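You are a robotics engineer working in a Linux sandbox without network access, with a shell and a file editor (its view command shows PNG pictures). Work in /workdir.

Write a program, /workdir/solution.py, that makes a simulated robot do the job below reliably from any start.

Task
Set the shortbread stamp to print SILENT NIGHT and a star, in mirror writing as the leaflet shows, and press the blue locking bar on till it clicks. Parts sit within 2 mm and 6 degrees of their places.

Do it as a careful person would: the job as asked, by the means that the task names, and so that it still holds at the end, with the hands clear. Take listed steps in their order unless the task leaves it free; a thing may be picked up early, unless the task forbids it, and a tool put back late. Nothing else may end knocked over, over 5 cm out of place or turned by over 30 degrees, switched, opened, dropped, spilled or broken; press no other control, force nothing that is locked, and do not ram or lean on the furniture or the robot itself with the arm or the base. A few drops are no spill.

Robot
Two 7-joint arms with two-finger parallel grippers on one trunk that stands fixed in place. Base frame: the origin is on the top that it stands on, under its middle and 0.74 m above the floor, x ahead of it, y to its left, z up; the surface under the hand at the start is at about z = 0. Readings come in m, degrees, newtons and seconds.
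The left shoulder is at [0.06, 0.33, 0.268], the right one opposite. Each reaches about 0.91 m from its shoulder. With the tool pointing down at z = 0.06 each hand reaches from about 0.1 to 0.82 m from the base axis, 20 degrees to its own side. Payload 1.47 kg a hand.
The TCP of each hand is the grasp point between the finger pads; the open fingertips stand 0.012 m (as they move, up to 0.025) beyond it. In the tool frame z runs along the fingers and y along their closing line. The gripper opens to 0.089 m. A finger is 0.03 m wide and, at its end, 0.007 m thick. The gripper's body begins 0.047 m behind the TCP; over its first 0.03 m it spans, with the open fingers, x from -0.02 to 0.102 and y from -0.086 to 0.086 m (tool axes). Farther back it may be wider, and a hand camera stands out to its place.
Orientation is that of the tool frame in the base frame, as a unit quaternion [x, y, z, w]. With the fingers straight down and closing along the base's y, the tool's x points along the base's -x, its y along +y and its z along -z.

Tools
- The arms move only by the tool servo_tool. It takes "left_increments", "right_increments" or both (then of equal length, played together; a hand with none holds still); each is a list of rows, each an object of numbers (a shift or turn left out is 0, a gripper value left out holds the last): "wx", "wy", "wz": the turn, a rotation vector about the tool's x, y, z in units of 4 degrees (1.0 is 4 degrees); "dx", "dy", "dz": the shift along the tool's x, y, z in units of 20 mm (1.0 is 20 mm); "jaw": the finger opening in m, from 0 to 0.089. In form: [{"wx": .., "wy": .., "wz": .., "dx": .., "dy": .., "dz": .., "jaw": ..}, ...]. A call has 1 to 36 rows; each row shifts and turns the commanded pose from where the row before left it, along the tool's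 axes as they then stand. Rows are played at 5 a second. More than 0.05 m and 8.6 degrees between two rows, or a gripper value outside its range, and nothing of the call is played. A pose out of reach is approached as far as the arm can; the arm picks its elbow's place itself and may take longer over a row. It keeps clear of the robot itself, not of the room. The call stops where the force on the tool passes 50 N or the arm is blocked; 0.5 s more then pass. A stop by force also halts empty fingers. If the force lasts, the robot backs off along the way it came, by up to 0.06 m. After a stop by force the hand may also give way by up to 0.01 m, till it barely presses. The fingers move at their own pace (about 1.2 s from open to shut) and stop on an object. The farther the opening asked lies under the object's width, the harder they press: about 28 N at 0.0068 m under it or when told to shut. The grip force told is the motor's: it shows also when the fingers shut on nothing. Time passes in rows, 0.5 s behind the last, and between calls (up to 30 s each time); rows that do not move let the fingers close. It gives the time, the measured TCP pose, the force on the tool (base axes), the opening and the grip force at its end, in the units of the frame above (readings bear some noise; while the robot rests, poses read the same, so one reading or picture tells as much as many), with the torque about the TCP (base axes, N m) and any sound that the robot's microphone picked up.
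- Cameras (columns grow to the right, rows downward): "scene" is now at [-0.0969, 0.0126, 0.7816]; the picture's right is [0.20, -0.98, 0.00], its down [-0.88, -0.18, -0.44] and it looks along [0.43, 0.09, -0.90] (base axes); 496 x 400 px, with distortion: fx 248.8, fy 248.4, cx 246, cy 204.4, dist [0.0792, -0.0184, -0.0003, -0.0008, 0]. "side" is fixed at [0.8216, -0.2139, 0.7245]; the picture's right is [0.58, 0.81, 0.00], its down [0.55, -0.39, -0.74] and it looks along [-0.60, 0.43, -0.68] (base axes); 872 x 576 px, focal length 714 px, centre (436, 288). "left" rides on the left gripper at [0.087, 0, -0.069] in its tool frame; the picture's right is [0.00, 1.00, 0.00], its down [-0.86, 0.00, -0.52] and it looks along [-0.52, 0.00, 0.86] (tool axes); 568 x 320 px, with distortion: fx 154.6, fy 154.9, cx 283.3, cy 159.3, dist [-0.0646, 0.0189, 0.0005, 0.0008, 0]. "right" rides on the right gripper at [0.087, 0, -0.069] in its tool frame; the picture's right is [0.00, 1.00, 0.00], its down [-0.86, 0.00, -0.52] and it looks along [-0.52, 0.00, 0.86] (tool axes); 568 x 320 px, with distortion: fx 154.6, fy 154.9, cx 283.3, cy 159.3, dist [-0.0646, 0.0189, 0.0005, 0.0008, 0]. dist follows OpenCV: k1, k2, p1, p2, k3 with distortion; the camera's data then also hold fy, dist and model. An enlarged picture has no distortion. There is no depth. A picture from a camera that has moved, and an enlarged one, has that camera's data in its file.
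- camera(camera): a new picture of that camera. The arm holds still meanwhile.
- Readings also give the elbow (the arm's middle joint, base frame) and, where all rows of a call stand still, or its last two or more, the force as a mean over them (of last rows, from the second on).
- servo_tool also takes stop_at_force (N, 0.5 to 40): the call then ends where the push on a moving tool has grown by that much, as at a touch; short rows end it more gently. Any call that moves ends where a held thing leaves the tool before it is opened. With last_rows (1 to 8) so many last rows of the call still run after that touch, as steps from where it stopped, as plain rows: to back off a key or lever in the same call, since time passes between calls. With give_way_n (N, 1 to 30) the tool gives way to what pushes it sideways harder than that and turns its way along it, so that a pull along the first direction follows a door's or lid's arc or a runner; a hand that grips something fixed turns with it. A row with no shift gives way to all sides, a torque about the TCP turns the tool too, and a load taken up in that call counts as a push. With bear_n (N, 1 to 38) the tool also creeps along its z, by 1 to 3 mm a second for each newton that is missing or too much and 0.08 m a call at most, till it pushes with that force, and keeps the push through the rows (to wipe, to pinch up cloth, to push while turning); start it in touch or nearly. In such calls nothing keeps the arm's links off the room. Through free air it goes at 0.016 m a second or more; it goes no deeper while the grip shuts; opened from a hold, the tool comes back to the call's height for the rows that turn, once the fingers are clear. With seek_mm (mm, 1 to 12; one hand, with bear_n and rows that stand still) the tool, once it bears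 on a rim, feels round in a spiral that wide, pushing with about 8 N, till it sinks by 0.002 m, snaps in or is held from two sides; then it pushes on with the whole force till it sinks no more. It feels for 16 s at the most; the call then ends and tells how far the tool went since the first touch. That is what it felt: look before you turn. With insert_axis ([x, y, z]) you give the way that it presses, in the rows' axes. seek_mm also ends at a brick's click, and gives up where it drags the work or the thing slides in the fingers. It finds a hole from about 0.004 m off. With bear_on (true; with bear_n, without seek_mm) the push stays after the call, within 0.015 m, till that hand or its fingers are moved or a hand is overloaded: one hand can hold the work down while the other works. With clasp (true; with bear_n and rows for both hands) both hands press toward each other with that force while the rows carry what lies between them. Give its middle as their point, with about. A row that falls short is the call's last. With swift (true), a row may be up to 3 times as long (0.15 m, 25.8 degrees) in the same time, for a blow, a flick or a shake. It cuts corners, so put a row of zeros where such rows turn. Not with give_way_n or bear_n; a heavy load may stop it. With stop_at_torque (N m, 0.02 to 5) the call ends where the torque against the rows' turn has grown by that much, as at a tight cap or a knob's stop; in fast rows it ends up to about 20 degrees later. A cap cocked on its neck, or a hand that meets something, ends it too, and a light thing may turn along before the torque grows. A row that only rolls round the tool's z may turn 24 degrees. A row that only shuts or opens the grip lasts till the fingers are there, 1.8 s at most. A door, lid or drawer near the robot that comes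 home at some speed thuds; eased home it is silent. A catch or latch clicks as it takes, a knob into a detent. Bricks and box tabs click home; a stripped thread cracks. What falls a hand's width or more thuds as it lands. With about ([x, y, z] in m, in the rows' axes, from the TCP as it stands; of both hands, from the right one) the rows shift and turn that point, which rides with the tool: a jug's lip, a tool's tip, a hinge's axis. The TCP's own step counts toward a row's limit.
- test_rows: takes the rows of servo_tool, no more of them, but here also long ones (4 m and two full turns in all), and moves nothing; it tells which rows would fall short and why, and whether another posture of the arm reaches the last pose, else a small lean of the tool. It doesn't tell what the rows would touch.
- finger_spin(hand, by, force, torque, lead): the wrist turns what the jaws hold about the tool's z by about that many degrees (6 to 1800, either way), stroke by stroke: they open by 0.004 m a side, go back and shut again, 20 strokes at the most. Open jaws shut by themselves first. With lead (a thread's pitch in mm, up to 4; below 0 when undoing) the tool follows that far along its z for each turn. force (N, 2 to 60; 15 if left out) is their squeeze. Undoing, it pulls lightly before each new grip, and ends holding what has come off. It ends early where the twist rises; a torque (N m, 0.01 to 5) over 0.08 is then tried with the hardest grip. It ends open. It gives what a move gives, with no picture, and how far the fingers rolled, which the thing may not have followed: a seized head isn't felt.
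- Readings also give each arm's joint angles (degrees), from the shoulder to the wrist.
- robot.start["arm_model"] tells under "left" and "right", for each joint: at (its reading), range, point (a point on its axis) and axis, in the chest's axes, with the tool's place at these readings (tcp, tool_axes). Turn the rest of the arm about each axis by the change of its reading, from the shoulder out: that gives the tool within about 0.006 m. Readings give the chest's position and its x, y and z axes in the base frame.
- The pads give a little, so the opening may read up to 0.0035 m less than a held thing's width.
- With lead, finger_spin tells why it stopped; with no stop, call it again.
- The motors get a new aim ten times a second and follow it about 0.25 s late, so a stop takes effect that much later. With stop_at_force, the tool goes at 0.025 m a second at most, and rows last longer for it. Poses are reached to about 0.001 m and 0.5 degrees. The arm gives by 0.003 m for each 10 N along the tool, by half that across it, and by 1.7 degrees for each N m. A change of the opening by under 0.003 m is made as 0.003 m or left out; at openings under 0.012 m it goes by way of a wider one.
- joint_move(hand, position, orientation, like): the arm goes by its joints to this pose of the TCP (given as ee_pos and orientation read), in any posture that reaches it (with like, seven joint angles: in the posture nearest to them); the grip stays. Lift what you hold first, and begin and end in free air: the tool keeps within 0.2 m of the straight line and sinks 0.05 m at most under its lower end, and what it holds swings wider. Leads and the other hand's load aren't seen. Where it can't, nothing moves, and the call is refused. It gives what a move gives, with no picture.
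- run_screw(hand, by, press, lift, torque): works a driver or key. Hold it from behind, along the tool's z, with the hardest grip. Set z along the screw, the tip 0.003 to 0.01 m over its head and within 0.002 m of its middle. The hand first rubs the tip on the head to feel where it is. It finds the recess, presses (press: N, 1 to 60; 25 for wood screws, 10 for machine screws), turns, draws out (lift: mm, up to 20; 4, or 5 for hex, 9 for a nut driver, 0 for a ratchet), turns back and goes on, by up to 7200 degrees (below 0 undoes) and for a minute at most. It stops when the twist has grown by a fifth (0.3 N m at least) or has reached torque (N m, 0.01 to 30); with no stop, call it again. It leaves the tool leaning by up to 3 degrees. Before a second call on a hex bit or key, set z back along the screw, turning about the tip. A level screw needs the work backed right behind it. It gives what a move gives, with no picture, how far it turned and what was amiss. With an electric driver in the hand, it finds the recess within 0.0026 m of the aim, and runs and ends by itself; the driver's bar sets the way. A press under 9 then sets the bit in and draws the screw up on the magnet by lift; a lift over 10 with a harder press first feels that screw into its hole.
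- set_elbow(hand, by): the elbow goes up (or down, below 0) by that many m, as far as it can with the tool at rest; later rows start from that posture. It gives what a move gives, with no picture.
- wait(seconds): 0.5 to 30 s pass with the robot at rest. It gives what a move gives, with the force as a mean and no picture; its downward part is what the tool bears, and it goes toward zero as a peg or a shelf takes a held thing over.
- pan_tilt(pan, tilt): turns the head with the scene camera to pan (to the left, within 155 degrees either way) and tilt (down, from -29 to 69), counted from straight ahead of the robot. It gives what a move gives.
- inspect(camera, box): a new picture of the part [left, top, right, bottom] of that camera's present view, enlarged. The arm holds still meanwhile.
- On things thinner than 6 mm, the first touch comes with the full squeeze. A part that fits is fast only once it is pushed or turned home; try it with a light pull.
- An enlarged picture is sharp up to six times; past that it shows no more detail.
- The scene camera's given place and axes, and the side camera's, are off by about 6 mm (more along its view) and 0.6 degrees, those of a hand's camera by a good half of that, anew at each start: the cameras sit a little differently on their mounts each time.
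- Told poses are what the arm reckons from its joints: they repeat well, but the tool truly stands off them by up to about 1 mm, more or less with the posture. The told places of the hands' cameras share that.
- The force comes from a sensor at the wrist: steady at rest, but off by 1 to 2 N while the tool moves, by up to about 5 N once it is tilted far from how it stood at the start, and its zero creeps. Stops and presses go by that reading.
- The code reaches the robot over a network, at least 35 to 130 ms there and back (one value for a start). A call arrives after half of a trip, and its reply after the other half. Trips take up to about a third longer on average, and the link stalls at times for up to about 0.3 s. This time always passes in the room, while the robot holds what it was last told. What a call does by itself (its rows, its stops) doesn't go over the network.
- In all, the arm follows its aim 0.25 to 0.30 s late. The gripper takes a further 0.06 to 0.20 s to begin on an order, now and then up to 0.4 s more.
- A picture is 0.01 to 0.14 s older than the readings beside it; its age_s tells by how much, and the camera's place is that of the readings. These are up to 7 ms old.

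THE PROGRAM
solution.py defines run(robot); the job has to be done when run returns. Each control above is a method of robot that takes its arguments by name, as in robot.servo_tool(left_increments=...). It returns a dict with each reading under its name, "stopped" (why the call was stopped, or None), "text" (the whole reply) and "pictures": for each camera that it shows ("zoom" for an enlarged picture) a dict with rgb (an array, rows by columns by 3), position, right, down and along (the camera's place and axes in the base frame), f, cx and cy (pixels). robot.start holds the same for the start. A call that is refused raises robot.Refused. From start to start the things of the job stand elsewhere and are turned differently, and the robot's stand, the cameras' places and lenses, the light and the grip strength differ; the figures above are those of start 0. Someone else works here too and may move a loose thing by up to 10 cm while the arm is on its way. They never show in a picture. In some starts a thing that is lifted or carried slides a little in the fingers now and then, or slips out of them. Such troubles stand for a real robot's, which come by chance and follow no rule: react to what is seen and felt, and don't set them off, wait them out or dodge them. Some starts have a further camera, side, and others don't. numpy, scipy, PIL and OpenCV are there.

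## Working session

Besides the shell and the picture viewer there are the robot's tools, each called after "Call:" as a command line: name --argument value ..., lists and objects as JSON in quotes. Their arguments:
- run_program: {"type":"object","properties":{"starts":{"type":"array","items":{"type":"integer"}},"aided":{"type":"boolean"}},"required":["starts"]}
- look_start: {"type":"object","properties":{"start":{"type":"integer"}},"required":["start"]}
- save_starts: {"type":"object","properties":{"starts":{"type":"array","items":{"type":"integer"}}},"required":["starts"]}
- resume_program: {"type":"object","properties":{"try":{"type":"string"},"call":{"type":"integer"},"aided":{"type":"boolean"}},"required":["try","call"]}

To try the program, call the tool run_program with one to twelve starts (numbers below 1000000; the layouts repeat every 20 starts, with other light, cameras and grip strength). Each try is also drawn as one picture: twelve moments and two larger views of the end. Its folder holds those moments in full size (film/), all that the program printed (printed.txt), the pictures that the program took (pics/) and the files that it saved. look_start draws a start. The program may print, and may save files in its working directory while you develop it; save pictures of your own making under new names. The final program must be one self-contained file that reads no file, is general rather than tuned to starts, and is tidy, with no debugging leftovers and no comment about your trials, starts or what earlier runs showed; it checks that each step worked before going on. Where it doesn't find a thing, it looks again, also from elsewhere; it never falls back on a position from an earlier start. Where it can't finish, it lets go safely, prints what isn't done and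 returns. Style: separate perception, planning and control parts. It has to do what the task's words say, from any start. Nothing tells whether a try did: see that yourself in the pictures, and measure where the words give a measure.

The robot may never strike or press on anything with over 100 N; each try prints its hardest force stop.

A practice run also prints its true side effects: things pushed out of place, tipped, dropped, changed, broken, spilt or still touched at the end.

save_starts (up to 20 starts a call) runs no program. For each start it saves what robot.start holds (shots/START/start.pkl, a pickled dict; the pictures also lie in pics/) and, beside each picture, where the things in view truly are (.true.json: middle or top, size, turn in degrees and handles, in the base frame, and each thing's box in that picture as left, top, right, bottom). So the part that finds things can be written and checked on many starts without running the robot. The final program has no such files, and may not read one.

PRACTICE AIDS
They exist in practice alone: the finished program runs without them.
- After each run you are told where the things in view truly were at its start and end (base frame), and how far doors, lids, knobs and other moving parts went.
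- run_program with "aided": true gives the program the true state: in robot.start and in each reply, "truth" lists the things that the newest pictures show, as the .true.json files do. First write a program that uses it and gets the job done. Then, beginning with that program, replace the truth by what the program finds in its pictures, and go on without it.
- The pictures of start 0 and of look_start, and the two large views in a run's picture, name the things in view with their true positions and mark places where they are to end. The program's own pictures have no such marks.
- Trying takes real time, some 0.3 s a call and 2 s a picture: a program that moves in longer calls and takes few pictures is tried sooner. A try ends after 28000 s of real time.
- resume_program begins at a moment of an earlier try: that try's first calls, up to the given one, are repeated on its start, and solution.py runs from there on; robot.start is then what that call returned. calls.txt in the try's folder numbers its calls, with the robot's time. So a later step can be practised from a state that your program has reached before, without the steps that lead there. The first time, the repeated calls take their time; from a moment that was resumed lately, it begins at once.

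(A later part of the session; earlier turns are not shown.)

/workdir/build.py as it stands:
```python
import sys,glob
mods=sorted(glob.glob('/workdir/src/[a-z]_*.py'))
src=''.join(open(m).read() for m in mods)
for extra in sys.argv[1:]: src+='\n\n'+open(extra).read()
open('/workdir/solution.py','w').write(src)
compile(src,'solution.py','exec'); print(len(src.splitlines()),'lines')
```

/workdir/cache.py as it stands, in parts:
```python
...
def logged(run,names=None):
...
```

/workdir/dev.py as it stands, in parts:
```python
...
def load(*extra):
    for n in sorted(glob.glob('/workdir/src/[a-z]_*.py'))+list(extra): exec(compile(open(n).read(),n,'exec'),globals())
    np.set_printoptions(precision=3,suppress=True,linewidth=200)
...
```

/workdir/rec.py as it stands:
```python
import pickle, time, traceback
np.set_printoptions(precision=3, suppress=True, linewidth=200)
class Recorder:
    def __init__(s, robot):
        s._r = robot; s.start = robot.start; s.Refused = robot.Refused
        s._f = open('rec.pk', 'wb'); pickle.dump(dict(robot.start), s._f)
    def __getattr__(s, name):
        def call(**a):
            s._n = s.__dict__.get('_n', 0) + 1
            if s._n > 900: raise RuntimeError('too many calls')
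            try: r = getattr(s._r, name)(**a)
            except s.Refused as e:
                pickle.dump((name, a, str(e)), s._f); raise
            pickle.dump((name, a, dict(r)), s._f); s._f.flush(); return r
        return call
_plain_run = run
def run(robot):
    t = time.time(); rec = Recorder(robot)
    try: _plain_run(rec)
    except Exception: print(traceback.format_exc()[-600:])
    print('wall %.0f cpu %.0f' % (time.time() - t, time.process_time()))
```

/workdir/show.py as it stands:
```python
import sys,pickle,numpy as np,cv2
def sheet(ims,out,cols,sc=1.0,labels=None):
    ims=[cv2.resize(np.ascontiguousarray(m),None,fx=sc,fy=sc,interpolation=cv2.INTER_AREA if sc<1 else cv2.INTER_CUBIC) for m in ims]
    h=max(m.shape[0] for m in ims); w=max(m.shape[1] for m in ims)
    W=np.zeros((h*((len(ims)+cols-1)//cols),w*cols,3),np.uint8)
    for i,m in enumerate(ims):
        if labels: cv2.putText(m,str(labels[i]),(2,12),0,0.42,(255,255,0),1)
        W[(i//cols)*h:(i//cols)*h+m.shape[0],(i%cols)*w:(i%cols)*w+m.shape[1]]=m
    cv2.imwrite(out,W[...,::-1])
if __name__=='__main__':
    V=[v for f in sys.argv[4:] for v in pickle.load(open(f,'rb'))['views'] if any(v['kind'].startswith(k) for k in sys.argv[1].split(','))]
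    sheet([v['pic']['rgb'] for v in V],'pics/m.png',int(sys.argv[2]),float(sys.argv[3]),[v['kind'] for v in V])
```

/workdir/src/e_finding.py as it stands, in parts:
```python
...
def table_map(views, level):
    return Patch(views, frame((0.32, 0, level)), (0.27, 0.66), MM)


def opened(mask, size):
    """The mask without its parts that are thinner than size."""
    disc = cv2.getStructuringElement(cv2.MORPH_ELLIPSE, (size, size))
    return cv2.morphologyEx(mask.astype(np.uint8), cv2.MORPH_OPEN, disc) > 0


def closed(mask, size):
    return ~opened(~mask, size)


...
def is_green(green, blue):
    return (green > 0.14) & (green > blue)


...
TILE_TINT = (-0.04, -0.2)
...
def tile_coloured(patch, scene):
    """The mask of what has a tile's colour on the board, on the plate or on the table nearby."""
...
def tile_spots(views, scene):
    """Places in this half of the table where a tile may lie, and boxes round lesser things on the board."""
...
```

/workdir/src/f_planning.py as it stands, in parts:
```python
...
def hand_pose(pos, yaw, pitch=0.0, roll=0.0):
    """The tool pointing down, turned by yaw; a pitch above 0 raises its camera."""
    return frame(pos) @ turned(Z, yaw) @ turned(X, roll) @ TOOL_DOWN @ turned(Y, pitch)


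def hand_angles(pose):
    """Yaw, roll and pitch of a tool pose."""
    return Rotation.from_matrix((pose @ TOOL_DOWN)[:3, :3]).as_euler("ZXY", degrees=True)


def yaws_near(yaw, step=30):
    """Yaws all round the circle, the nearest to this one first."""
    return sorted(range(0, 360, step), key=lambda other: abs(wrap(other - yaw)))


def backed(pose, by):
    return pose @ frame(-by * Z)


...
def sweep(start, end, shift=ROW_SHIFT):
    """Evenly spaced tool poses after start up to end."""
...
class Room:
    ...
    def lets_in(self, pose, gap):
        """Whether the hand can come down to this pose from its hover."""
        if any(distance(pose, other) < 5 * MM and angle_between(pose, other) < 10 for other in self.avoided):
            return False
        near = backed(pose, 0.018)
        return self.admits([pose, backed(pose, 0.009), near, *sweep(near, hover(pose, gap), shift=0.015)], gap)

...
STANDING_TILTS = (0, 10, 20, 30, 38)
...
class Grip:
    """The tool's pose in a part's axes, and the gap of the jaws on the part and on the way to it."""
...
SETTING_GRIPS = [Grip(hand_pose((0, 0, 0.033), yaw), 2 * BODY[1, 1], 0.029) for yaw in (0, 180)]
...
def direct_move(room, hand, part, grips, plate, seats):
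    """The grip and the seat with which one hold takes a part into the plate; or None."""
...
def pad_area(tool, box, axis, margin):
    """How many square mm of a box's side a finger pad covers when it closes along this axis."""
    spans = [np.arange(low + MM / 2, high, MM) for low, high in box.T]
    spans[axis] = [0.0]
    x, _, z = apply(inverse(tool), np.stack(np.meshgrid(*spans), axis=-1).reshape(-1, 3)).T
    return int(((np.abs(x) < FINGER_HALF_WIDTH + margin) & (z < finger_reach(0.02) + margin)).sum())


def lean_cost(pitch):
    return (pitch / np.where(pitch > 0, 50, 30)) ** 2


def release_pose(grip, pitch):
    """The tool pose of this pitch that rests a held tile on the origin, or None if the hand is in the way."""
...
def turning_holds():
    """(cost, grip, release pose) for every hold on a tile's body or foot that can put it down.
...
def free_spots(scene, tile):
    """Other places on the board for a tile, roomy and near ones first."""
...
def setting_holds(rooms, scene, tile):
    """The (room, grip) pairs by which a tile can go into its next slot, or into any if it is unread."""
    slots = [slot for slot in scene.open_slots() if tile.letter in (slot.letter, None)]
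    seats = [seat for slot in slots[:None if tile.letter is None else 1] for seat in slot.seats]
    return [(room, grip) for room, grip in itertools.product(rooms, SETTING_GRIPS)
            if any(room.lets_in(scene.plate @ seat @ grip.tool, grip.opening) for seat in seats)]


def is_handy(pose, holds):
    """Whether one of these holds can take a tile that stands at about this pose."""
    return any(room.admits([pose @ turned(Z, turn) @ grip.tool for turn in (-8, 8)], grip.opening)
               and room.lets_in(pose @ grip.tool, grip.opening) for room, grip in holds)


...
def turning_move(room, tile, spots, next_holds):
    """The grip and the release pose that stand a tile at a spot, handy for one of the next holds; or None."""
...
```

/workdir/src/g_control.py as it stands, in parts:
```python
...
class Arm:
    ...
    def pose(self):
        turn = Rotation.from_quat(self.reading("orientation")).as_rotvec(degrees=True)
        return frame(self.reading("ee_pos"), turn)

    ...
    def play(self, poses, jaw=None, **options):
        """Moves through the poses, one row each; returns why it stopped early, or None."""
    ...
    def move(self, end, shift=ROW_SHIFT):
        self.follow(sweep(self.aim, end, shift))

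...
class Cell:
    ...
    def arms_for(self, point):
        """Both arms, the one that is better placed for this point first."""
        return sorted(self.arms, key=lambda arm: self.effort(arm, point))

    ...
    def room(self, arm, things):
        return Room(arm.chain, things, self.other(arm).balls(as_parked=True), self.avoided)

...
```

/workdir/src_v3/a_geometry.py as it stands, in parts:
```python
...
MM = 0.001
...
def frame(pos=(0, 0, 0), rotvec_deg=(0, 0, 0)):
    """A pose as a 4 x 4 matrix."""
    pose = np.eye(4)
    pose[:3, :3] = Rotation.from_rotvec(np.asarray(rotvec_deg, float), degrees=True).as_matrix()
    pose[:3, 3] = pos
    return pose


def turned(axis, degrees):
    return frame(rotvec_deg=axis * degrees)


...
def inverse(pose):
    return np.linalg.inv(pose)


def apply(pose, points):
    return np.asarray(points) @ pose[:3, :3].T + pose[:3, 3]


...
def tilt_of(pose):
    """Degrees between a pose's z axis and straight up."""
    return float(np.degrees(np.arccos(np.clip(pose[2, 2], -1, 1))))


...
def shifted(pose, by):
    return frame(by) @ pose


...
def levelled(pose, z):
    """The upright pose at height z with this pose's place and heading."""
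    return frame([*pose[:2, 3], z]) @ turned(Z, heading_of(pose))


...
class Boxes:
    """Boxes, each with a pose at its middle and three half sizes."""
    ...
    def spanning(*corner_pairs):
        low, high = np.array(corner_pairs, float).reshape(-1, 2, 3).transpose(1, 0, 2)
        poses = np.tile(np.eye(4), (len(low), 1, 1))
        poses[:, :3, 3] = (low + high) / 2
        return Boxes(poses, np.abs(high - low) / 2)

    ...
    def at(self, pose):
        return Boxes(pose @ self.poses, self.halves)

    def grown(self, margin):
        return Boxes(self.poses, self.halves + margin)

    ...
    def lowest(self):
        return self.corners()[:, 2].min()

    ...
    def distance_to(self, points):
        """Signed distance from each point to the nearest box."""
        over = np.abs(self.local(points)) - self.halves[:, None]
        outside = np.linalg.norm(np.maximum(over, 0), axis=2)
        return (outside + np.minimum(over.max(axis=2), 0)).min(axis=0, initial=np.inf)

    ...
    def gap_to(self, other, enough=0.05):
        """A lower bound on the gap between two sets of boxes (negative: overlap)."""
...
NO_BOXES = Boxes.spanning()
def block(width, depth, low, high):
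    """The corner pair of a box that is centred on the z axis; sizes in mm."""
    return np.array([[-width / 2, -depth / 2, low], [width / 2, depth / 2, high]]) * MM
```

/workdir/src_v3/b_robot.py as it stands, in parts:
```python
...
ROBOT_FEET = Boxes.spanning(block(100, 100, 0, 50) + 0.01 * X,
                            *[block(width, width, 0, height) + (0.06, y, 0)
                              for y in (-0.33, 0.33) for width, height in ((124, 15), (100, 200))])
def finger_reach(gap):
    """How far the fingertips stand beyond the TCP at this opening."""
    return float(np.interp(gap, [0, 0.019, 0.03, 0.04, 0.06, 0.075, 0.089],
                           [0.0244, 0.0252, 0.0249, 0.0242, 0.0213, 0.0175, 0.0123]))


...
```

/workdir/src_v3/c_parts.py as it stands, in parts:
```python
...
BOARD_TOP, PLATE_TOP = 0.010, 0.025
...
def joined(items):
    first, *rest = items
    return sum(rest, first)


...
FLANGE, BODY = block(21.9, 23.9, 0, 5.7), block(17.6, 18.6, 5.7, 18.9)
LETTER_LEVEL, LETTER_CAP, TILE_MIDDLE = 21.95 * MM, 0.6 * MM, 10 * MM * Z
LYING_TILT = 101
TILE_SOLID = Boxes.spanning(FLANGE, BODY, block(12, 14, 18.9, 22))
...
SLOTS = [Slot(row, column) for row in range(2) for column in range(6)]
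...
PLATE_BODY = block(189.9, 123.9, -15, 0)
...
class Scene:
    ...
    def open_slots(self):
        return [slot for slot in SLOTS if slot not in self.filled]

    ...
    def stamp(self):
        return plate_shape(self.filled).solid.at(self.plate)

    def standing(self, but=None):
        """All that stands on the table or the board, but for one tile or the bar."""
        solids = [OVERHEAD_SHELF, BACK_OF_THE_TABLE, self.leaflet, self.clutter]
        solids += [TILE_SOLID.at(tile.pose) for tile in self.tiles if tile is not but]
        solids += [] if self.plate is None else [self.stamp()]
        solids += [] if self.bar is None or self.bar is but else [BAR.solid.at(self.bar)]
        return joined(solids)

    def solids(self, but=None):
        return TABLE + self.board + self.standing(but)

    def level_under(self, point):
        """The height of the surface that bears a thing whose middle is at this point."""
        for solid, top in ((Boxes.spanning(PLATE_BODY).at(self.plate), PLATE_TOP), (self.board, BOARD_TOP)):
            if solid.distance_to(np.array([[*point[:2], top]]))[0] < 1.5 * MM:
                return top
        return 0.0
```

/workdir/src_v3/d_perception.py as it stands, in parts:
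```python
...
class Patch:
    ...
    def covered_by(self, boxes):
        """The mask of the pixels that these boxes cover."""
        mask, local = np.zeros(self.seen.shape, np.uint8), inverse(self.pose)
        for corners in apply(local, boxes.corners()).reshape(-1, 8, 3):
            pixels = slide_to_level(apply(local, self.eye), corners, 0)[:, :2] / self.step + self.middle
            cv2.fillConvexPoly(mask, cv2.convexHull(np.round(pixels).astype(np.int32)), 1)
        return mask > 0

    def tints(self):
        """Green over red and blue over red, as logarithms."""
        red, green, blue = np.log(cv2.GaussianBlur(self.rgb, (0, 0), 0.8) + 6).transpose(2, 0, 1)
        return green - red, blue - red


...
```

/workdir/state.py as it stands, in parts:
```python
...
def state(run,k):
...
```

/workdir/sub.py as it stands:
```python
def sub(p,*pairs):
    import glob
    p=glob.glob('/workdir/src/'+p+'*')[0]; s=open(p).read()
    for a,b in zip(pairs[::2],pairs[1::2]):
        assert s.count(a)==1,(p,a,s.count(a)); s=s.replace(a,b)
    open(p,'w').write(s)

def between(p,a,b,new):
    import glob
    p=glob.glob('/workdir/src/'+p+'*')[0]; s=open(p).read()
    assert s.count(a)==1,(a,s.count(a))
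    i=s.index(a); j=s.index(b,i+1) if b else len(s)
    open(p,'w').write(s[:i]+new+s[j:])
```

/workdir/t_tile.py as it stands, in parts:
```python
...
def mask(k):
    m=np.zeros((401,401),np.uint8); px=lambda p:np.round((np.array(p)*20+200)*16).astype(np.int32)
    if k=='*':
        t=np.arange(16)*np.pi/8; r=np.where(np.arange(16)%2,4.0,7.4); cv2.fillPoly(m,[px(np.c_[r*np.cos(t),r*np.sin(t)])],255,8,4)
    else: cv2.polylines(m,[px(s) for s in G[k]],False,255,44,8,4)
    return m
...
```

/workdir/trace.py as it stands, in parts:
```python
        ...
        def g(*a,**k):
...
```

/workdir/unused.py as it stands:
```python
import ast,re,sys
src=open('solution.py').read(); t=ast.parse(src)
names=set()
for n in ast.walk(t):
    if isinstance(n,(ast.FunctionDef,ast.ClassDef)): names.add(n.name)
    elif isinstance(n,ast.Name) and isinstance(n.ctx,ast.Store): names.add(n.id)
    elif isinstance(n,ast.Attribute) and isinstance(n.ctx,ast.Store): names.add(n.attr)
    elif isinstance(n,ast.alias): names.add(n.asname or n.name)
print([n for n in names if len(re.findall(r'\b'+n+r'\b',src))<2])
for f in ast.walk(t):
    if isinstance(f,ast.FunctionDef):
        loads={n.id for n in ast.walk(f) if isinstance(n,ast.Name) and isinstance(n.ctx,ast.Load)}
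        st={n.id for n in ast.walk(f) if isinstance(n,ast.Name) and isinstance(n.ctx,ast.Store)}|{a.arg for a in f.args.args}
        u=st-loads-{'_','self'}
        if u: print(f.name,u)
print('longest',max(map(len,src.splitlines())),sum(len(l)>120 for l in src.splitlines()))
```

View /workdir/pics/m.png

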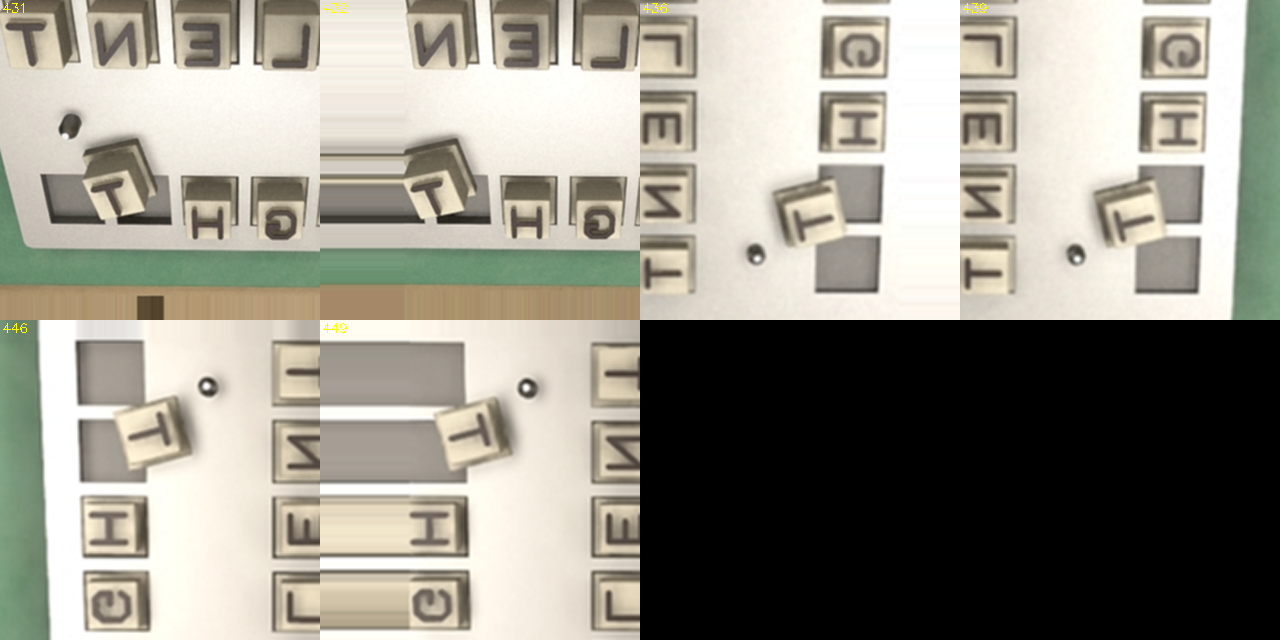

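```bash
cd /workdir && cat cache.py state.py; python3 - <<'E'
import dev; dev.load(); from dev import *
from cache import logged
import types
L=logged('022_start105',['find_tiles'])
print([(e[0],e[1]) for e in L])
E
```

```text
import pickle, os, sys, importlib.util
spec=importlib.util.spec_from_file_location('tr','/workdir/trace.py'); tr=importlib.util.module_from_spec(spec); spec.loader.exec_module(tr)
import dev, numpy as np
def convert(x):
    """Rebuilds an object of a replayed run with the classes of the present source."""
    n=type(x).__name__
    if n in('View','Boxes','Scene','Tile','Shape','Outline','Fit','Grip','Room','Chain'):
        y=object.__new__(getattr(dev,n)); y.__dict__.update({k:convert(v) for k,v in vars(x).items()}); return y
    if n=='Slot': return dev.Slot(x.row,x.column)
    if isinstance(x,(list,tuple,set)): return type(x)(convert(v) for v in x)
    return x
def logged(run,names=None):
    f=f'/workdir/runs/{run}/log.pk'
    if not os.path.exists(f):
        ns,LOG,job,r=tr.replay(run,False); memo={}
        def conv(x):
            n=type(x).__name__
            if n=='View':
                if id(x) not in memo: y=object.__new__(dev.View); y.__dict__.update(vars(x)); y.blockers=convert(x.blockers); y.smooth=None; y.rgb=x.rgb.astype('f2'); memo[id(x)]=y
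                return memo[id(x)]
            if isinstance(x,(list,tuple)): return type(x)(conv(v) for v in x)
            return convert(x)
        pickle.dump([(n,k,conv(a),conv(o)) for n,k,a,o in LOG if n not in('swing_to','_go','reaches','feel_toward','feel_in','turning_move','direct_move')],open(f,'wb'))
    L=[e for e in pickle.load(open(f,'rb')) if names is None or e[0] in names]
    def fix(x):
        if type(x).__name__=='View':
            if x.smooth is None: x.rgb=x.rgb.astype('f4'); x.smooth=dev.cv2.GaussianBlur(x.rgb,(0,0),0.8)
        elif isinstance(x,(list,tuple)):
            for v in x: fix(v)
    for e in L: fix(e[2])
    return L
def maps(stations,s,spots=()):
    D=dev; ims=[]
    for V in stations:
        P=D.table_map(V,0.022); im=np.clip(P.rgb*P.seen[...,None],0,255).astype('u1')
        for B,c in ((s.leaflet,(255,0,0)),(s.board,(255,255,0)),(s.clutter,(255,0,255)),(D.ROBOT_FEET,(0,0,255))):
            cs=D.cv2.findContours(P.covered_by(B).astype('u1'),D.cv2.RETR_LIST,D.cv2.CHAIN_APPROX_NONE)[0]; D.cv2.drawContours(im,cs,-1,c,1)
        for p in spots: D.cv2.circle(im,tuple(int(v) for v in (p[:2]-P.pose[:2,3])/1e-3+P.middle),20,(0,255,255),1)
        im=im.transpose(1,0,2)[::-1,::-1]; cols=np.flatnonzero(im.any(axis=(0,2))); ims.append(im)
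    return ims

def truth(start):
    import json,glob
    T={}
    for f in glob.glob(f'/workdir/shots/{start%20}/pics/*.true.json'):
        j=json.load(open(f))
        for t in (j if isinstance(j,list) else j['things']):
            p=t['centre']
            if 'tile' in t['name']: T[(t['name'],round(p[0],2),round(p[1],2))]=(t['name'].replace('letter ','').replace(' tile','').replace('star','*').upper(),np.array(p))
    return list(T.values())
"""state(run, k): the job object of a run as it stands when call k is about to be made."""
import sys,types,pickle,os,dev
from cache import convert
def state(run,k):
    f=f'/workdir/runs/{run}/state{k}.pk'
    start=dev.read(run,0)[0]
    if not os.path.exists(f):
        m=types.ModuleType('sol'); sys.modules['sol']=m; ns=m.__dict__
        exec(compile(open(f'/workdir/runs/{run}/solution.py').read(),'sol.py','exec'),ns)
        r=dev.Replay(f'/workdir/runs/{run}'); r.calls=r.calls[:k]
        job=ns['Job'](r)
        try: job.run()
        except dev.Diverged as e: print('stopped',e)
        c=job.cell
        pickle.dump((convert(job.scene),{k:v for k,v in c.link.readings.items() if k!='pictures'},c.avoided,[(a.mount_error,a.white,a.aim) for a in c.arms]),open(f,'wb'))
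    scene,readings,avoided,arms=pickle.load(open(f,'rb'))
    class R: pass
    R.start=start; R.Refused=Exception
    job=dev.Job(R); job.scene.__dict__.update(vars(scene)); job.cell.link.readings.update(readings); job.cell.avoided+=avoided
    for a,(e,w,aim) in zip(job.cell.arms,arms): a.mount_error,a.white,a.aim,a.calibrated=e,w,aim,True
    return job
[('find_tiles', 40), ('find_tiles', 106), ('find_tiles', 247), ('find_tiles', 315), ('find_tiles', 450), ('find_tiles', 506), ('find_tiles', 547), ('find_tiles', 585), ('find_tiles', 605), ('find_tiles', 625), ('find_tiles', 645), ('find_tiles', 665), ('find_tiles', 685), ('find_tiles', 705)]
```

```bash
cd /workdir && cat > t_onplate.py <<'E'
import dev; dev.load(); from dev import *
from cache import logged
def crop(P,s,a):
    c=(s.plate[:2,3]-P.pose[:2,3])/1e-3+P.middle
    return cv2.resize(cv2.getRectSubPix(a.astype('u1'),(150,210),tuple(map(float,c))),None,fx=1.5,fy=1.5)
if __name__=='__main__':
  ims=[]
  for n,k,(stations,s),o in logged('022_start105',['find_tiles']):
    if k not in (315,450): continue
    for V in stations:
        P=table_map(V,0.022); mask,_=tile_coloured(P,s); g,b=P.tints()
        seated=[TILE_SOLID.at(s.plate@sl.seat) for sl in s.filled]
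        cov=P.covered_by(joined(seated).grown(2*MM))
        ims+=[crop(P,s,np.clip(P.rgb,0,255)),crop(P,s,np.dstack([np.clip(128+b*500,0,255)]*3)),crop(P,s,np.dstack([mask*255,cov*120,opened(closed(mask&~cov,5),11)*255]))]
  sheet(ims,'pics/m.png',6,1,['']*len(ims))
E
python3 t_onplate.py
```

```text
(no output)
```

View /workdir/pics/m.png

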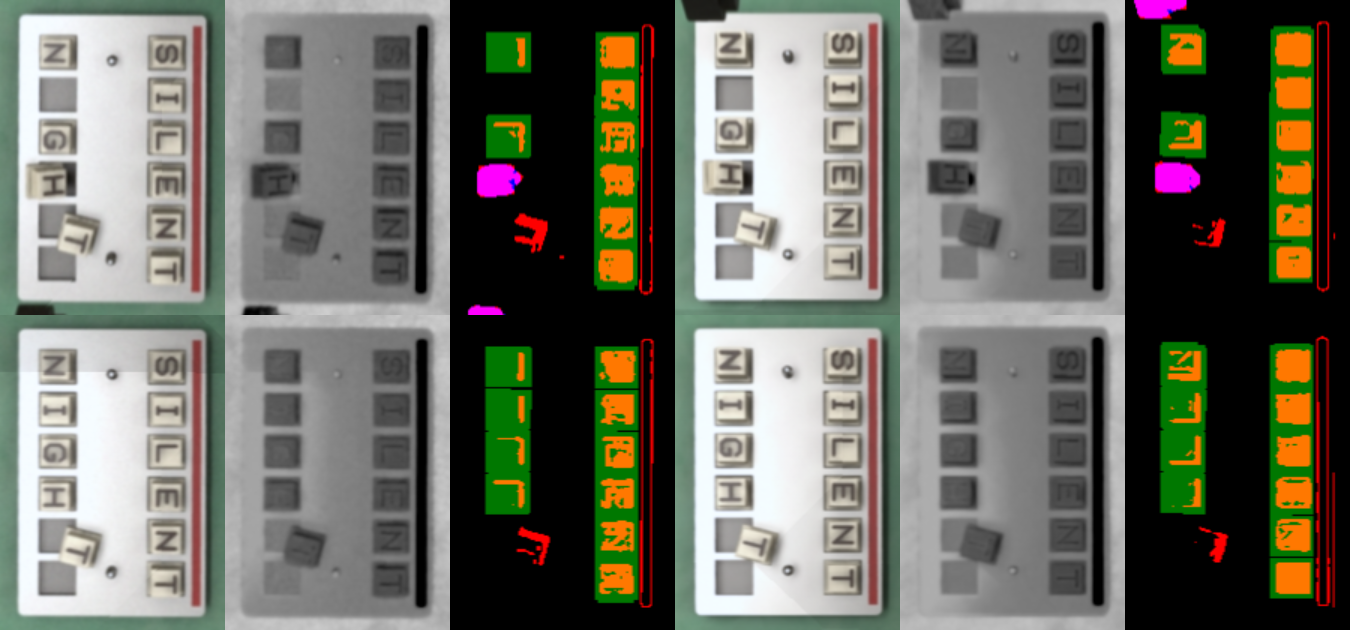

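```bash
cd /workdir && python3 - <<'E'
from sub import sub,between
sub('e_','''    mask[on_plate] = ((blue < 0.5 * TILE_TINT[1]) & (green > -0.3))[on_plate]
''','''    bare = np.where(patch.seen & on_plate & ~is_green(green, blue), blue, -1)
    brightest = cv2.morphologyEx(cv2.medianBlur(bare.astype(np.float32), 5), cv2.MORPH_CLOSE, np.ones((41, 41)))
    mask[on_plate] = ((brightest - blue > 0.055) & (green > -0.3))[on_plate]
''')
sub('g_','''    def feel_toward(self''','''    def approach(self, end):
        """Comes near the work slowly enough to stop at a touch; False if something is in the way."""
        return not self.play(sweep(self.aim, end, 5 * MM) + [end], stop_at_force=6)

    def feel_toward(self''')
sub('i_','''        arm.move(backed(pose, 0.018))
        if arm.feel_toward(pose, 5 * MM, 5) < 2.5 * MM:
''','''        if arm.approach(backed(pose, 0.018)) and arm.feel_toward(pose, 5 * MM, 5) < 2.5 * MM:
''','''        arm.move(backed(pose, 0.018))
        arm.feel_toward(shifted(pose, -MM * Z), 2.5 * MM, 3)
''','''        if arm.approach(backed(pose, 0.018)):
            arm.feel_toward(shifted(pose, -MM * Z), 2.5 * MM, 3)
''','''        for above in (8 * MM, 2.5 * MM):
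            arm.move(shifted(goal, (depth + above) * Z), shift=8 * MM)
''','''        if not all(arm.approach(shifted(goal, (depth + above) * Z)) for above in (8 * MM, 2.5 * MM)):
            return False
''')
sub('f_','''def possible_picks(room, tile):
    """The holds that can take this tile, as (grip, release pose), the best first."""
    holds = turning_holds()
    picks = tile.pose @ np.array([grip.tool for _, grip, _ in holds])
''','''def will_stand(pose):
    """Whether a tile that is let go in this pose comes to stand on its foot."""
    return tilt_of(pose) < STANDING_TILTS[-1] + 1


def possible_picks(room, pose):
    """The holds that can take a tile at this pose, as (grip, release pose), the best first."""
    holds = turning_holds()
    picks = pose @ np.array([grip.tool for _, grip, _ in holds])
''')
between('f_','def turning_move',None,'''def turning_move(room, tile, spots, next_holds):
    """The grip and the release pose that put a tile at a spot from which it can go on; or None."""
    def serves(spot):
        return all(any(is_handy(frame(spot) @ turned(Z, yaw), holds) for yaw in (0, 90))
                   for holds in (next_holds, [(room, grip) for grip in SETTING_GRIPS]))

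    def leads_on(let_go):
        if will_stand(let_go):
            return is_handy(levelled(let_go, BOARD_TOP), next_holds)
        picks = (next(possible_picks(room, let_go @ turned(X, askew)), None) for askew in (-3, 3))
        return all(pick and will_stand(pick[1] @ inverse(pick[0].tool)) for pick in picks)

    picks = list(itertools.islice(possible_picks(room, tile.pose), 12))
    spots = list(itertools.islice(filter(serves, spots), 6)) if picks else []
    for grip, release in picks:
        for spot, yaw in itertools.product(spots, yaws_near(hand_angles(tile.pose @ grip.tool)[0])):
            down = frame(spot) @ turned(Z, yaw) @ release
            if room.lets_in(down, grip.opening) and leads_on(down @ inverse(grip.tool)):
                return grip, down
    return None
''')
E
grep -n "\.move(" src/*.py
cat > t_110.py <<'E'
import dev; dev.load(); from dev import *
from state import state
for k in (220,237):
    job=state('022_start110',k); s=job.scene
    tile=[t for t in s.tiles if not t.upright][0]
    print(np.round(tile.pose[:3,3],3),np.round(tile.pose[:3,2],2))
    rooms={a:job.cell.room(a,s.solids(but=tile)) for a in job.cell.arms}
    nh=setting_holds(rooms.values(),s,tile)
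    for a in job.cell.arms:
        t=time.time(); m=turning_move(rooms[a],tile,free_spots(s,tile),nh)
        print(a.name,'%.1fs'%(time.time()-t),m and (np.round(hand_angles(tile.pose@m[0].tool)),np.round(hand_angles(m[1])),np.round((m[1]@inverse(m[0].tool))[:3,2:].T,2)))
E
python3 t_110.py
```

```text
src/g_control.py:243:                arm.move(pose)
src/i_handling.py:74:                arm.move(raised(pose, arm.gap, arm.load_boxes))
stopped end
[ 0.15  -0.187  0.012] [-0.99  0.07 -0.15]
right 2.6s (array([-4., -0., 22.]), array([-30.,   0.,  19.]), array([[-0.85,  0.49, -0.19],
       [ 0.22, -0.15,  0.02]]))
left 0.4s (array([-4., -0., 22.]), array([-0.,  0., 19.]), array([[-0.98,  0.  , -0.19],
       [ 0.23, -0.19,  0.02]]))
stopped end
[ 0.221 -0.15   0.022] [-0.99  0.02 -0.16]
right 0.5s (array([-1., -0.,  6.]), array([-30.,   0.,   4.]), array([[-0.85,  0.49, -0.19],
       [ 0.22, -0.15,  0.02]]))
left 0.2s (array([-1., -0., -9.]), array([-0.,  0., 60.]), array([[-0.5 ,  0.  ,  0.87],
       [ 0.22, -0.15,  0.02]]))
```

```bash
cd /workdir && python3 - <<'E'
from sub import sub,between
between('f_','@functools.cache\ndef turning_holds','def free_spots','''@functools.cache
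def turning_holds(tilts):
    """(cost, grip, release pose) for every hold on a tile's body or foot that can put it down with such a tilt."""
    holds, choices = [], ((1, 0), range(-180, 180, 15), range(-16, 17, 4), range(-6, 13, 3))
    for axis, pitch, across, deep in itertools.product(*choices):
        tool = hand_pose(TILE_MIDDLE, 90 * (1 - axis), pitch) @ frame((across * MM, 0, deep * MM - finger_reach(0.02)))
        box = FLANGE if pad_area(tool, FLANGE, axis, 1.5 * MM) else BODY
        area = pad_area(tool, box, axis, -MM)
        if area < 50:
            continue
        grips = [Grip(turned(Z, turn) @ tool, 2 * box[1, axis], 2 * box[1, axis] + 0.011) for turn in (0, 180)]
        for tilt in tilts:
            lean = pitch - np.copysign(tilt, pitch)
            release = release_pose(grips[0], lean)
            if release is not None:
                cost = 70 / min(area, 160) + (tilt / 28) ** 2 + lean_cost(lean)
                holds += [(cost, grip, release) for grip in grips]
    return holds


''')
between('f_','def will_stand','    picks = pose @ np.array','''def possible_picks(room, pose, tilts):
    """The holds that can take a tile at this pose, as (grip, release pose), the best first."""
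    holds = turning_holds(tilts)
''')
between('f_','def turning_move',None,'''def turning_move(room, tile, spots, next_holds):
    """The grip and the release pose that stand a tile at a spot, handy for one of the next holds; or None.

    A tile that is let go with a moderate tilt rocks onto its foot. If no hold can stand it up at once,
    it is laid on its side where one can.
    """
    def serves(spot):
        return all(any(is_handy(frame(spot) @ turned(Z, yaw), holds) for yaw in (0, 90))
                   for holds in (next_holds, [(room, grip) for grip in SETTING_GRIPS]))

    @functools.cache
    def good_spots():
        return list(itertools.islice(filter(serves, spots), 6))

    def first_move(pose, tilts, tries, leads_on):
        for grip, release in itertools.islice(possible_picks(room, pose, tilts), tries):
            for spot, yaw in itertools.product(good_spots(), yaws_near(hand_angles(pose @ grip.tool)[0])):
                down = frame(spot) @ turned(Z, yaw) @ release
                if room.lets_in(down, grip.opening) and leads_on(down @ inverse(grip.tool)):
                    return grip, down
        return None

    def standing_move(pose):
        return first_move(pose, STANDING_TILTS, 12, lambda left: is_handy(levelled(left, BOARD_TOP), next_holds))

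    def can_be_stood_up(lying):
        place = frame(lying[:3, 3])
        return all(standing_move(place @ turned(Z, askew) @ inverse(place) @ lying) for askew in (-6, 6))

    return standing_move(tile.pose) or first_move(tile.pose, (LYING_TILT,), 2, can_be_stood_up)
''')
E
python3 t_110.py
cat > t_cover.py <<'E'
"""Drops a needed tile at random places and asks whether the planner has a way for it."""
import dev; dev.load(); from dev import *
from state import state
run,k,N,seed=sys.argv[1],int(sys.argv[2]),int(sys.argv[3]),int(sys.argv[4])
job=state(run,k); s=job.scene; job.cell.avoided.clear(); rng=np.random.default_rng(seed)
row=[sl for sl in s.open_slots() if sl.row==s.open_slots()[0].row]
tile=[t for t in s.tiles if t.letter in [sl.letter for sl in row]][0]
b=s.board.poses[0]; res={}; worst=0
for it in range(N):
    kind=rng.choice(['up','side','side','side','head'])
    while True:
        near_plate=rng.random()<0.5
        p=apply(s.plate,[rng.uniform(-0.13,0.13),rng.uniform(-0.1,0.1),0]) if near_plate else apply(b,[rng.uniform(-0.38,0.38),rng.uniform(-0.17,0.17),0])
        R=turned(Z,rng.uniform(0,360))@turned(X,{'up':0,'side':LYING_TILT,'head':180}[kind])@turned(Z,90*rng.integers(4))
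        pose=frame([p[0],p[1],0])@R@frame(-TILE_MIDDLE); lv=s.level_under(p)
        pose=shifted(pose,Z*(lv-TILE_SOLID.at(pose).lowest()))
        if TILE_SOLID.at(shifted(pose,Z*0.0006)).gap_to(s.solids(but=tile)+ROBOT_FEET)>0: break
    tile.pose=pose; t=time.time(); how='NONE'
    rooms={a:job.cell.room(a,s.solids(but=tile)) for a in job.cell.arms}
    if kind=='up' and any(sl.letter==tile.letter and direct_move(rooms[a],a.aim,pose,SETTING_GRIPS,s.plate,sl.seats) for a in rooms for sl in row): how='direct'
    else:
        nh=setting_holds(rooms.values(),s,tile)
        for a in job.cell.arms_for(p):
            m=turning_move(rooms[a],tile,free_spots(s,tile),nh)
            if m: how='stand' if tilt_of(m[1]@inverse(m[0].tool))<60 else 'lay'; break
    worst=max(worst,time.time()-t); key=(str(kind),'plate' if lv>0.02 else 'board' if lv>0 else 'table'); res.setdefault(key,[]).append(how)
    if how=='NONE':
        gap=TILE_SOLID.at(pose).gap_to(s.standing(but=tile)) if lv<0.02 else TILE_SOLID.at(pose).gap_to(joined([NO_BOXES]+[TILE_SOLID.at(s.plate@sl.seat) for sl in s.filled]))
        print(key,np.round(p[:2],3),'in plate',np.round(apply(inverse(s.plate),p)[:2],3),'axis',np.round(pose[:2,2],1),'gap %.0f'%(gap*1e3),'%.1fs'%(time.time()-t),flush=True)
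for key in sorted(res): print(key,{h:res[key].count(h) for h in set(res[key])})
print('worst',worst)
E
(python3 t_cover.py 022_start110 220 150 1 > /tmp/c1.txt 2>&1 & python3 t_cover.py 022_start104 230 150 2 > /tmp/c2.txt 2>&1; wait); cat /tmp/c1.txt /tmp/c2.txt
```

```text
[ 0.15  -0.187  0.012] [-0.99  0.07 -0.15]
right 2.6s (array([-4., -0., 22.]), array([-30.,   0.,  19.]), array([[-0.85,  0.49, -0.19],
       [ 0.22, -0.15,  0.02]]))
left 0.4s (array([-4., -0., 22.]), array([-30.,   0.,  19.]), array([[-0.85,  0.49, -0.19],
       [ 0.23, -0.19,  0.02]]))
[ 0.221 -0.15   0.022] [-0.99  0.02 -0.16]
right 0.6s (array([-1., -0.,  6.]), array([-30.,   0.,   4.]), array([[-0.85,  0.49, -0.19],
       [ 0.22, -0.15,  0.02]]))
left 0.1s (array([-1., -0., -9.]), array([-0.,  0., 60.]), array([[-0.5 ,  0.  ,  0.87],
       [ 0.22, -0.15,  0.02]]))
('side', 'table') [ 0.153 -0.271] in plate [ 0.27  -0.114] axis [0.9 0.4] gap 50 2.2s
('side', 'table') [ 0.137 -0.231] in plate [ 0.23 -0.13] axis [ 1. -0.] gap 21 0.5s
('head', 'table') [ 0.145 -0.084] in plate [ 0.083 -0.121] axis [-0.  0.] gap 43 0.1s
('side', 'table') [0.157 0.262] in plate [-0.263 -0.107] axis [ 0.1 -1. ] gap 29 0.2s
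('side', 'plate') [ 0.323 -0.08 ] in plate [0.08  0.057] axis [-0.5 -0.8] gap -0 0.5s
('side', 'board') [ 0.296 -0.117] in plate [0.116 0.03 ] axis [-0.5  0.8] gap 6 0.4s
('side', 'plate') [0.328 0.052] in plate [-0.052  0.063] axis [0.2 1. ] gap 1 0.3s
('side', 'board') [ 0.359 -0.116] in plate [0.116 0.092] axis [-0.8  0.6] gap 8 0.3s
('side', 'board') [0.285 0.108] in plate [-0.108  0.02 ] axis [-0.7 -0.7] gap 0 0.3s
('side', 'table') [0.139 0.354] in plate [-0.355 -0.125] axis [ 0.3 -0.9] gap 50 0.2s
('side', 'board') [ 0.34  -0.097] in plate [0.097 0.074] axis [0.2 1. ] gap 2 0.3s
('side', 'table') [ 0.152 -0.345] in plate [ 0.344 -0.115] axis [ 0.9 -0.3] gap 50 0.2s
('side', 'board') [0.188 0.071] in plate [-0.072 -0.077] axis [-0.4  0.9] gap 0 0.2s
('head', 'board') {'lay': 15}
('head', 'plate') {'lay': 13}
('head', 'table') {'NONE': 1, 'lay': 1}
('side', 'board') {'lay': 14, 'NONE': 5, 'stand': 36}
('side', 'plate') {'lay': 2, 'NONE': 2, 'stand': 13}
('side', 'table') {'stand': 4, 'NONE': 5, 'lay': 8}
('up', 'board') {'stand': 9, 'direct': 12}
('up', 'plate') {'stand': 2, 'direct': 5}
('up', 'table') {'stand': 2, 'direct': 1}
worst 2.4287285804748535
stopped end
('head', 'table') [0.132 0.143] in plate [ 0.082 -0.082] axis [-0.  0.] gap 4 1.6s
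('side', 'board') [ 0.23  -0.005] in plate [0.003 0.078] axis [-1.  -0.2] gap 5 0.3s
('side', 'table') [0.12  0.002] in plate [0.111 0.057] axis [ 0.1 -1. ] gap 5 0.2s
('head', 'table') [0.458 0.274] in plate [-0.258 -0.17 ] axis [-0. -0.] gap 18 0.1s
('head', 'plate') [0.228 0.103] in plate [-0.008 -0.029] axis [ 0. -0.] gap 2 0.1s
('side', 'board') [0.305 0.004] in plate [-0.072  0.079] axis [0.9 0.3] gap 6 0.2s
('side', 'table') [0.147 0.261] in plate [ 0.052 -0.197] axis [-0.5  0.8] gap 50 0.2s
('up', 'table') [ 0.145 -0.278] in plate [0.123 0.338] axis [0. 0.] gap 50 1.3s
('head', 'table') [ 0.46  -0.252] in plate [-0.194  0.352] axis [-0. -0.] gap 50 0.1s
('side', 'table') [ 0.121 -0.01 ] in plate [0.112 0.069] axis [ 0.8 -0.6] gap 9 0.3s
('head', 'plate') [0.201 0.06 ] in plate [0.024 0.009] axis [-0.  0.] gap 4 0.2s
('side', 'table') [ 0.471 -0.103] in plate [-0.223  0.206] axis [ 0.5 -0.8] gap 4 0.2s
('head', 'plate') [0.193 0.057] in plate [0.032 0.012] axis [ 0. -0.] gap 2 0.2s
('side', 'board') [0.316 0.161] in plate [-0.104 -0.075] axis [ 0.9 -0.4] gap 6 0.3s
('up', 'table') [0.117 0.042] in plate [0.109 0.017] axis [0. 0.] gap 2 1.8s
('up', 'table') [0.116 0.047] in plate [0.109 0.012] axis [0. 0.] gap 1 1.8s
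('side', 'plate') [0.235 0.084] in plate [-0.013 -0.009] axis [-0.3 -0.9] gap 9 0.4s
('side', 'table') [0.112 0.004] in plate [0.119 0.054] axis [-0.2  1. ] gap 11 0.2s
('head', 'plate') [0.127 0.118] in plate [ 0.09  -0.057] axis [-0. -0.] gap 3 0.1s
('head', 'board') {'lay': 20}
('head', 'plate') {'NONE': 4, 'lay': 5}
('head', 'table') {'NONE': 3, 'lay': 3}
('side', 'board') {'NONE': 3, 'lay': 14, 'stand': 39}
('side', 'plate') {'stand': 6, 'lay': 8, 'NONE': 1}
('side', 'table') {'stand': 7, 'lay': 2, 'NONE': 5}
('up', 'board') {'direct': 10, 'stand': 7}
('up', 'plate') {'direct': 1, 'stand': 1}
('up', 'table') {'direct': 2, 'stand': 6, 'NONE': 3}
worst 2.9453608989715576
```

```bash
cd /workdir && ls runs/*/log.pk; cat > t_onplate.py <<'E'
import dev; dev.load(); from dev import *
from cache import logged
for run in sys.argv[1:]:
    out=[]
    for n,k,(stations,s),o in logged(run,['find_tiles']):
        sp=[p for V in stations for p in tile_spots(V,s)[0]]
        on=[tuple(np.round(apply(inverse(s.plate),p)[:2]*1e3).astype(int).tolist()) for p in sp if s.stamp().distance_to(np.array([[*p[:2],0.02]]))[0]<0.002]
        out.append(f'{k}/{len(s.filled)}:{on}')
    print(run,' '.join(out),flush=True)
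E
python3 t_onplate.py $(ls runs/*/log.pk | cut -d/ -f2 | grep -v "^00\|^01[0-3]")
```

```text
runs/011_start12/log.pk
runs/011_start5/log.pk
runs/011_start9/log.pk
runs/013_start0/log.pk
runs/013_start14/log.pk
runs/013_start17/log.pk
runs/013_start9/log.pk
runs/017_start0/log.pk
runs/017_start3/log.pk
runs/018_start4/log.pk
runs/018_start6/log.pk
runs/018_start7/log.pk
runs/022_start105/log.pk
017_start0 41/0:[(-72, -35)] 215/5:[(-71, -36), (-43, -35)]
017_start3 41/0:[(-71, 39), (-43, 39), (-15, -35), (-43, -35), (-71, -35), (-15, 37), (13, -35), (-71, 37), (-43, 36)] 322/11:[(-77, 59), (-42, -36)] 365/12:[]
018_start4 40/0:[(72, 37), (43, 36), (15, 36), (-13, 35), (43, -35), (15, -35), (71, -35), (-13, -35), (-38, -36), (-15, 31)] 142/4:[(43, -36), (71, -36), (15, -36), (-13, -36), (15, 36)] 210/6:[(43, -35), (71, -35), (14, -35), (-14, -35)] 255/7:[(43, -35), (15, -35), (-13, -35)]
018_start6 40/0:[(71, -37), (43, -37), (15, -36), (-41, -37), (-69, -37), (-13, -37), (15, -37)] 138/4:[(-13, -37), (-41, -36), (15, -36), (-70, -36), (71, -36), (43, -37), (15, -36)] 170/4:[(-41, -37), (-69, -38), (-13, -37), (16, -37), (71, -36), (42, -36), (14, -36)] 248/5:[(42, -36), (70, -36), (14, -37), (-70, -36), (-14, -37), (-42, -36), (14, -36)] 276/5:[(14, -36), (43, -36), (70, -36), (-70, -36), (-42, -36), (-14, -36), (14, -36)]
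018_start7 40/0:[(71, -35), (15, -36), (43, -36), (-70, -37), (-14, -37), (15, -37), (-41, -37)] 149/3:[(14, -37), (42, -37), (70, -37), (-43, -37), (-15, -37), (14, -38), (-70, -37)] 218/4:[(70, -36), (42, -36), (13, -36), (-71, -38), (-43, -37), (-14, -38), (14, -38)] 346/8:[(-69, -37), (-13, -37), (15, -37), (15, -35), (71, -35)] 467/11:[(70, -36)] 527/12:[]
022_start105 40/0:[(-13, -39), (-70, -40), (-42, -41)] 106/2:[(-14, -36), (14, -36), (-42, -36), (42, -36), (14, -36), (-14, -37)] 247/6:[(-13, -41), (-69, -36), (-41, -36), (15, -36), (42, -37), (70, -36), (14, -37)] 315/8:[(-43, -29), (-65, -30), (-14, -41)] 450/10:[(-43, -29), (-65, -31)] 506/10:[(-46, -20)] 547/10:[(-30, -14), (-71, -36)] 585/11:[(-30, -12), (-42, -35)] 605/11:[(-29, -14)] 625/11:[(-30, -12), (-41, -34)] 645/11:[(-30, -14)] 665/11:[(-29, -13)] 685/11:[(-29, -14)] 705/11:[(-31, -14), (-43, -36)]
```

```bash
cd /workdir && cat > t_tint.py <<'E'
import dev; dev.load(); from dev import *
from cache import logged
for run in sys.argv[1:]:
    E,T,B=[],[],[]
    for n,k,(stations,s),o in logged(run,['find_tiles']):
        for V in stations:
            P=table_map(V,0.022); g,b=P.tints(); lum=np.log(P.rgb.mean(2)+6)
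            bare=np.where(P.seen&P.covered_by(Boxes.spanning(PLATE_BODY).at(s.plate))&~is_green(g,b),b,-1)
            ref=cv2.morphologyEx(cv2.medianBlur(bare.astype('f4'),5),cv2.MORPH_CLOSE,np.ones((41,41)))
            for sl in SLOTS:
                z=(-5,-5) if sl not in s.filled else (14,14)
                m=P.covered_by(Boxes.spanning(block(14,14,*z)+sl.mouth).at(s.plate))
                if m.any() and P.seen[m].all(): (T if sl in s.filled else E).append((np.median(b[m]),np.median((ref-b)[m]),np.median((b-g)[m]),np.median(g[m])))
    f=lambda A:' | '.join('%5.2f %5.2f %5.2f'%tuple(np.percentile(np.array(A)[:,i],(2,50,98))) for i in range(4)) if A else ''
    print(run[4:],'empty',f(E)); print(run[4:],'tile ',f(T),flush=True)
E
python3 t_tint.py $(ls runs/*/log.pk | cut -d/ -f2 | grep -v "^00\|^011")
```

```text
start0 empty -0.04 -0.03 -0.02 |  0.02  0.03  0.06 | -0.02 -0.02 -0.01 | -0.02 -0.02 -0.01
start0 tile  
start14 empty -0.04 -0.03 -0.02 |  0.03  0.04  0.11 | -0.02 -0.02 -0.01 | -0.02 -0.02 -0.01
start14 tile  
start17 empty -0.03 -0.02 -0.01 |  0.02  0.03  0.07 | -0.02 -0.01 -0.00 | -0.02 -0.01 -0.01
start17 tile  
start9 empty -0.05 -0.04 -0.03 |  0.02  0.04  0.08 | -0.03 -0.02 -0.02 | -0.03 -0.02 -0.01
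start9 tile  
start0 empty -0.04 -0.03 -0.02 |  0.02  0.03  0.07 | -0.02 -0.02 -0.01 | -0.02 -0.02 -0.01
start0 tile  -0.13 -0.11 -0.08 |  0.06  0.09  0.11 | -0.08 -0.07 -0.05 | -0.05 -0.03 -0.03
start3 empty -0.11 -0.07 -0.02 |  0.02  0.04  0.10 | -0.06 -0.04 -0.01 | -0.05 -0.03 -0.01
start3 tile  -0.20 -0.15 -0.09 |  0.09  0.11  0.16 | -0.12 -0.09 -0.06 | -0.08 -0.05 -0.02
start4 empty -0.09 -0.07 -0.05 |  0.03  0.06  0.13 | -0.03 -0.03 -0.02 | -0.06 -0.04 -0.03
start4 tile  -0.16 -0.13 -0.10 |  0.09  0.12  0.20 | -0.09 -0.08 -0.06 | -0.08 -0.05 -0.03
start6 empty -0.09 -0.03 -0.03 |  0.03  0.07  0.14 | -0.06 -0.02 -0.01 | -0.03 -0.02 -0.01
start6 tile  -0.14 -0.11 -0.11 |  0.09  0.10  0.11 | -0.09 -0.08 -0.07 | -0.05 -0.03 -0.03
start7 empty -0.05 -0.03 -0.02 |  0.02  0.06  0.12 | -0.02 -0.02 -0.01 | -0.03 -0.02 -0.01
start7 tile  -0.14 -0.11 -0.08 |  0.08  0.10  0.19 | -0.09 -0.07 -0.06 | -0.06 -0.04 -0.02
start105 empty -0.12 -0.02 -0.01 |  0.02  0.04  0.17 | -0.08 -0.01 -0.00 | -0.04 -0.01 -0.01
start105 tile  -0.13 -0.11 -0.08 |  0.08  0.10  0.15 | -0.08 -0.07 -0.04 | -0.05 -0.03 -0.02
```

```bash
cd /workdir && python3 - <<'E'
from sub import sub,between
between('e_','    bare = np.where(patch.seen & on_plate','    return mask & patch.seen','''    yellower = on_plate & (blue < pocket_tint(patch, scene) - TILE_YELLOWNESS / 2) & (green > -0.3)
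    mask[on_plate] = closed(opened(yellower, 3), 13)[on_plate]
''')
sub('e_','TILE_TINT = (-0.04, -0.2)\n','TILE_TINT, TILE_YELLOWNESS = (-0.04, -0.2), 0.08\n','''def tile_coloured(patch, scene):''','''def pocket_tint(patch, scene):
    """The blue tint of the plate where there is no glare, judged from its pockets and from the tiles in them."""
    blue, tints = patch.tints()[1], []
    for slot in SLOTS:
        filled = slot in scene.filled
        face = Boxes.spanning(block(14, 14, 19 * filled, 19 * filled)).at(scene.plate @ slot.seat)
        if (seen := patch.seen & patch.covered_by(face)).any():
            tints.append(np.median(blue[seen]) + TILE_YELLOWNESS * filled)
    return np.median(tints or [0])


def tile_coloured(patch, scene):''')
E
python3 t_onplate.py $(ls runs/*/log.pk | cut -d/ -f2 | grep -v "^00\|^011")
```

```text
013_start0 40/0:[]
013_start14 41/0:[]
013_start17 47/0:[]
013_start9 40/0:[]
017_start0 41/0:[] 215/5:[]
017_start3 41/0:[] 322/11:[] 365/12:[]
018_start4 40/0:[] 142/4:[] 210/6:[] 255/7:[]
018_start6 40/0:[] 138/4:[] 170/4:[] 248/5:[] 276/5:[]
018_start7 40/0:[] 149/3:[] 218/4:[] 346/8:[] 467/11:[] 527/12:[]
022_start105 40/0:[] 106/2:[] 247/6:[(-12, -42)] 315/8:[(-14, -43), (-13, -41), (-48, -21)] 450/10:[(-48, -20)] 506/10:[(-46, -19)] 547/10:[(-30, -14)] 585/11:[(-30, -14)] 605/11:[(-29, -13)] 625/11:[(-30, -13)] 645/11:[(-30, -15)] 665/11:[(-29, -13)] 685/11:[(-29, -14)] 705/11:[(-30, -13)]
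```

```bash
cd /workdir && python3 build.py && python3 unused.py && python3 build.py rec.py && rm -rf runs/00[7-9]_* runs/01[0-2]_*
```

```text
2232 lines
['__getitem__']
longest 119 0
2255 lines
```

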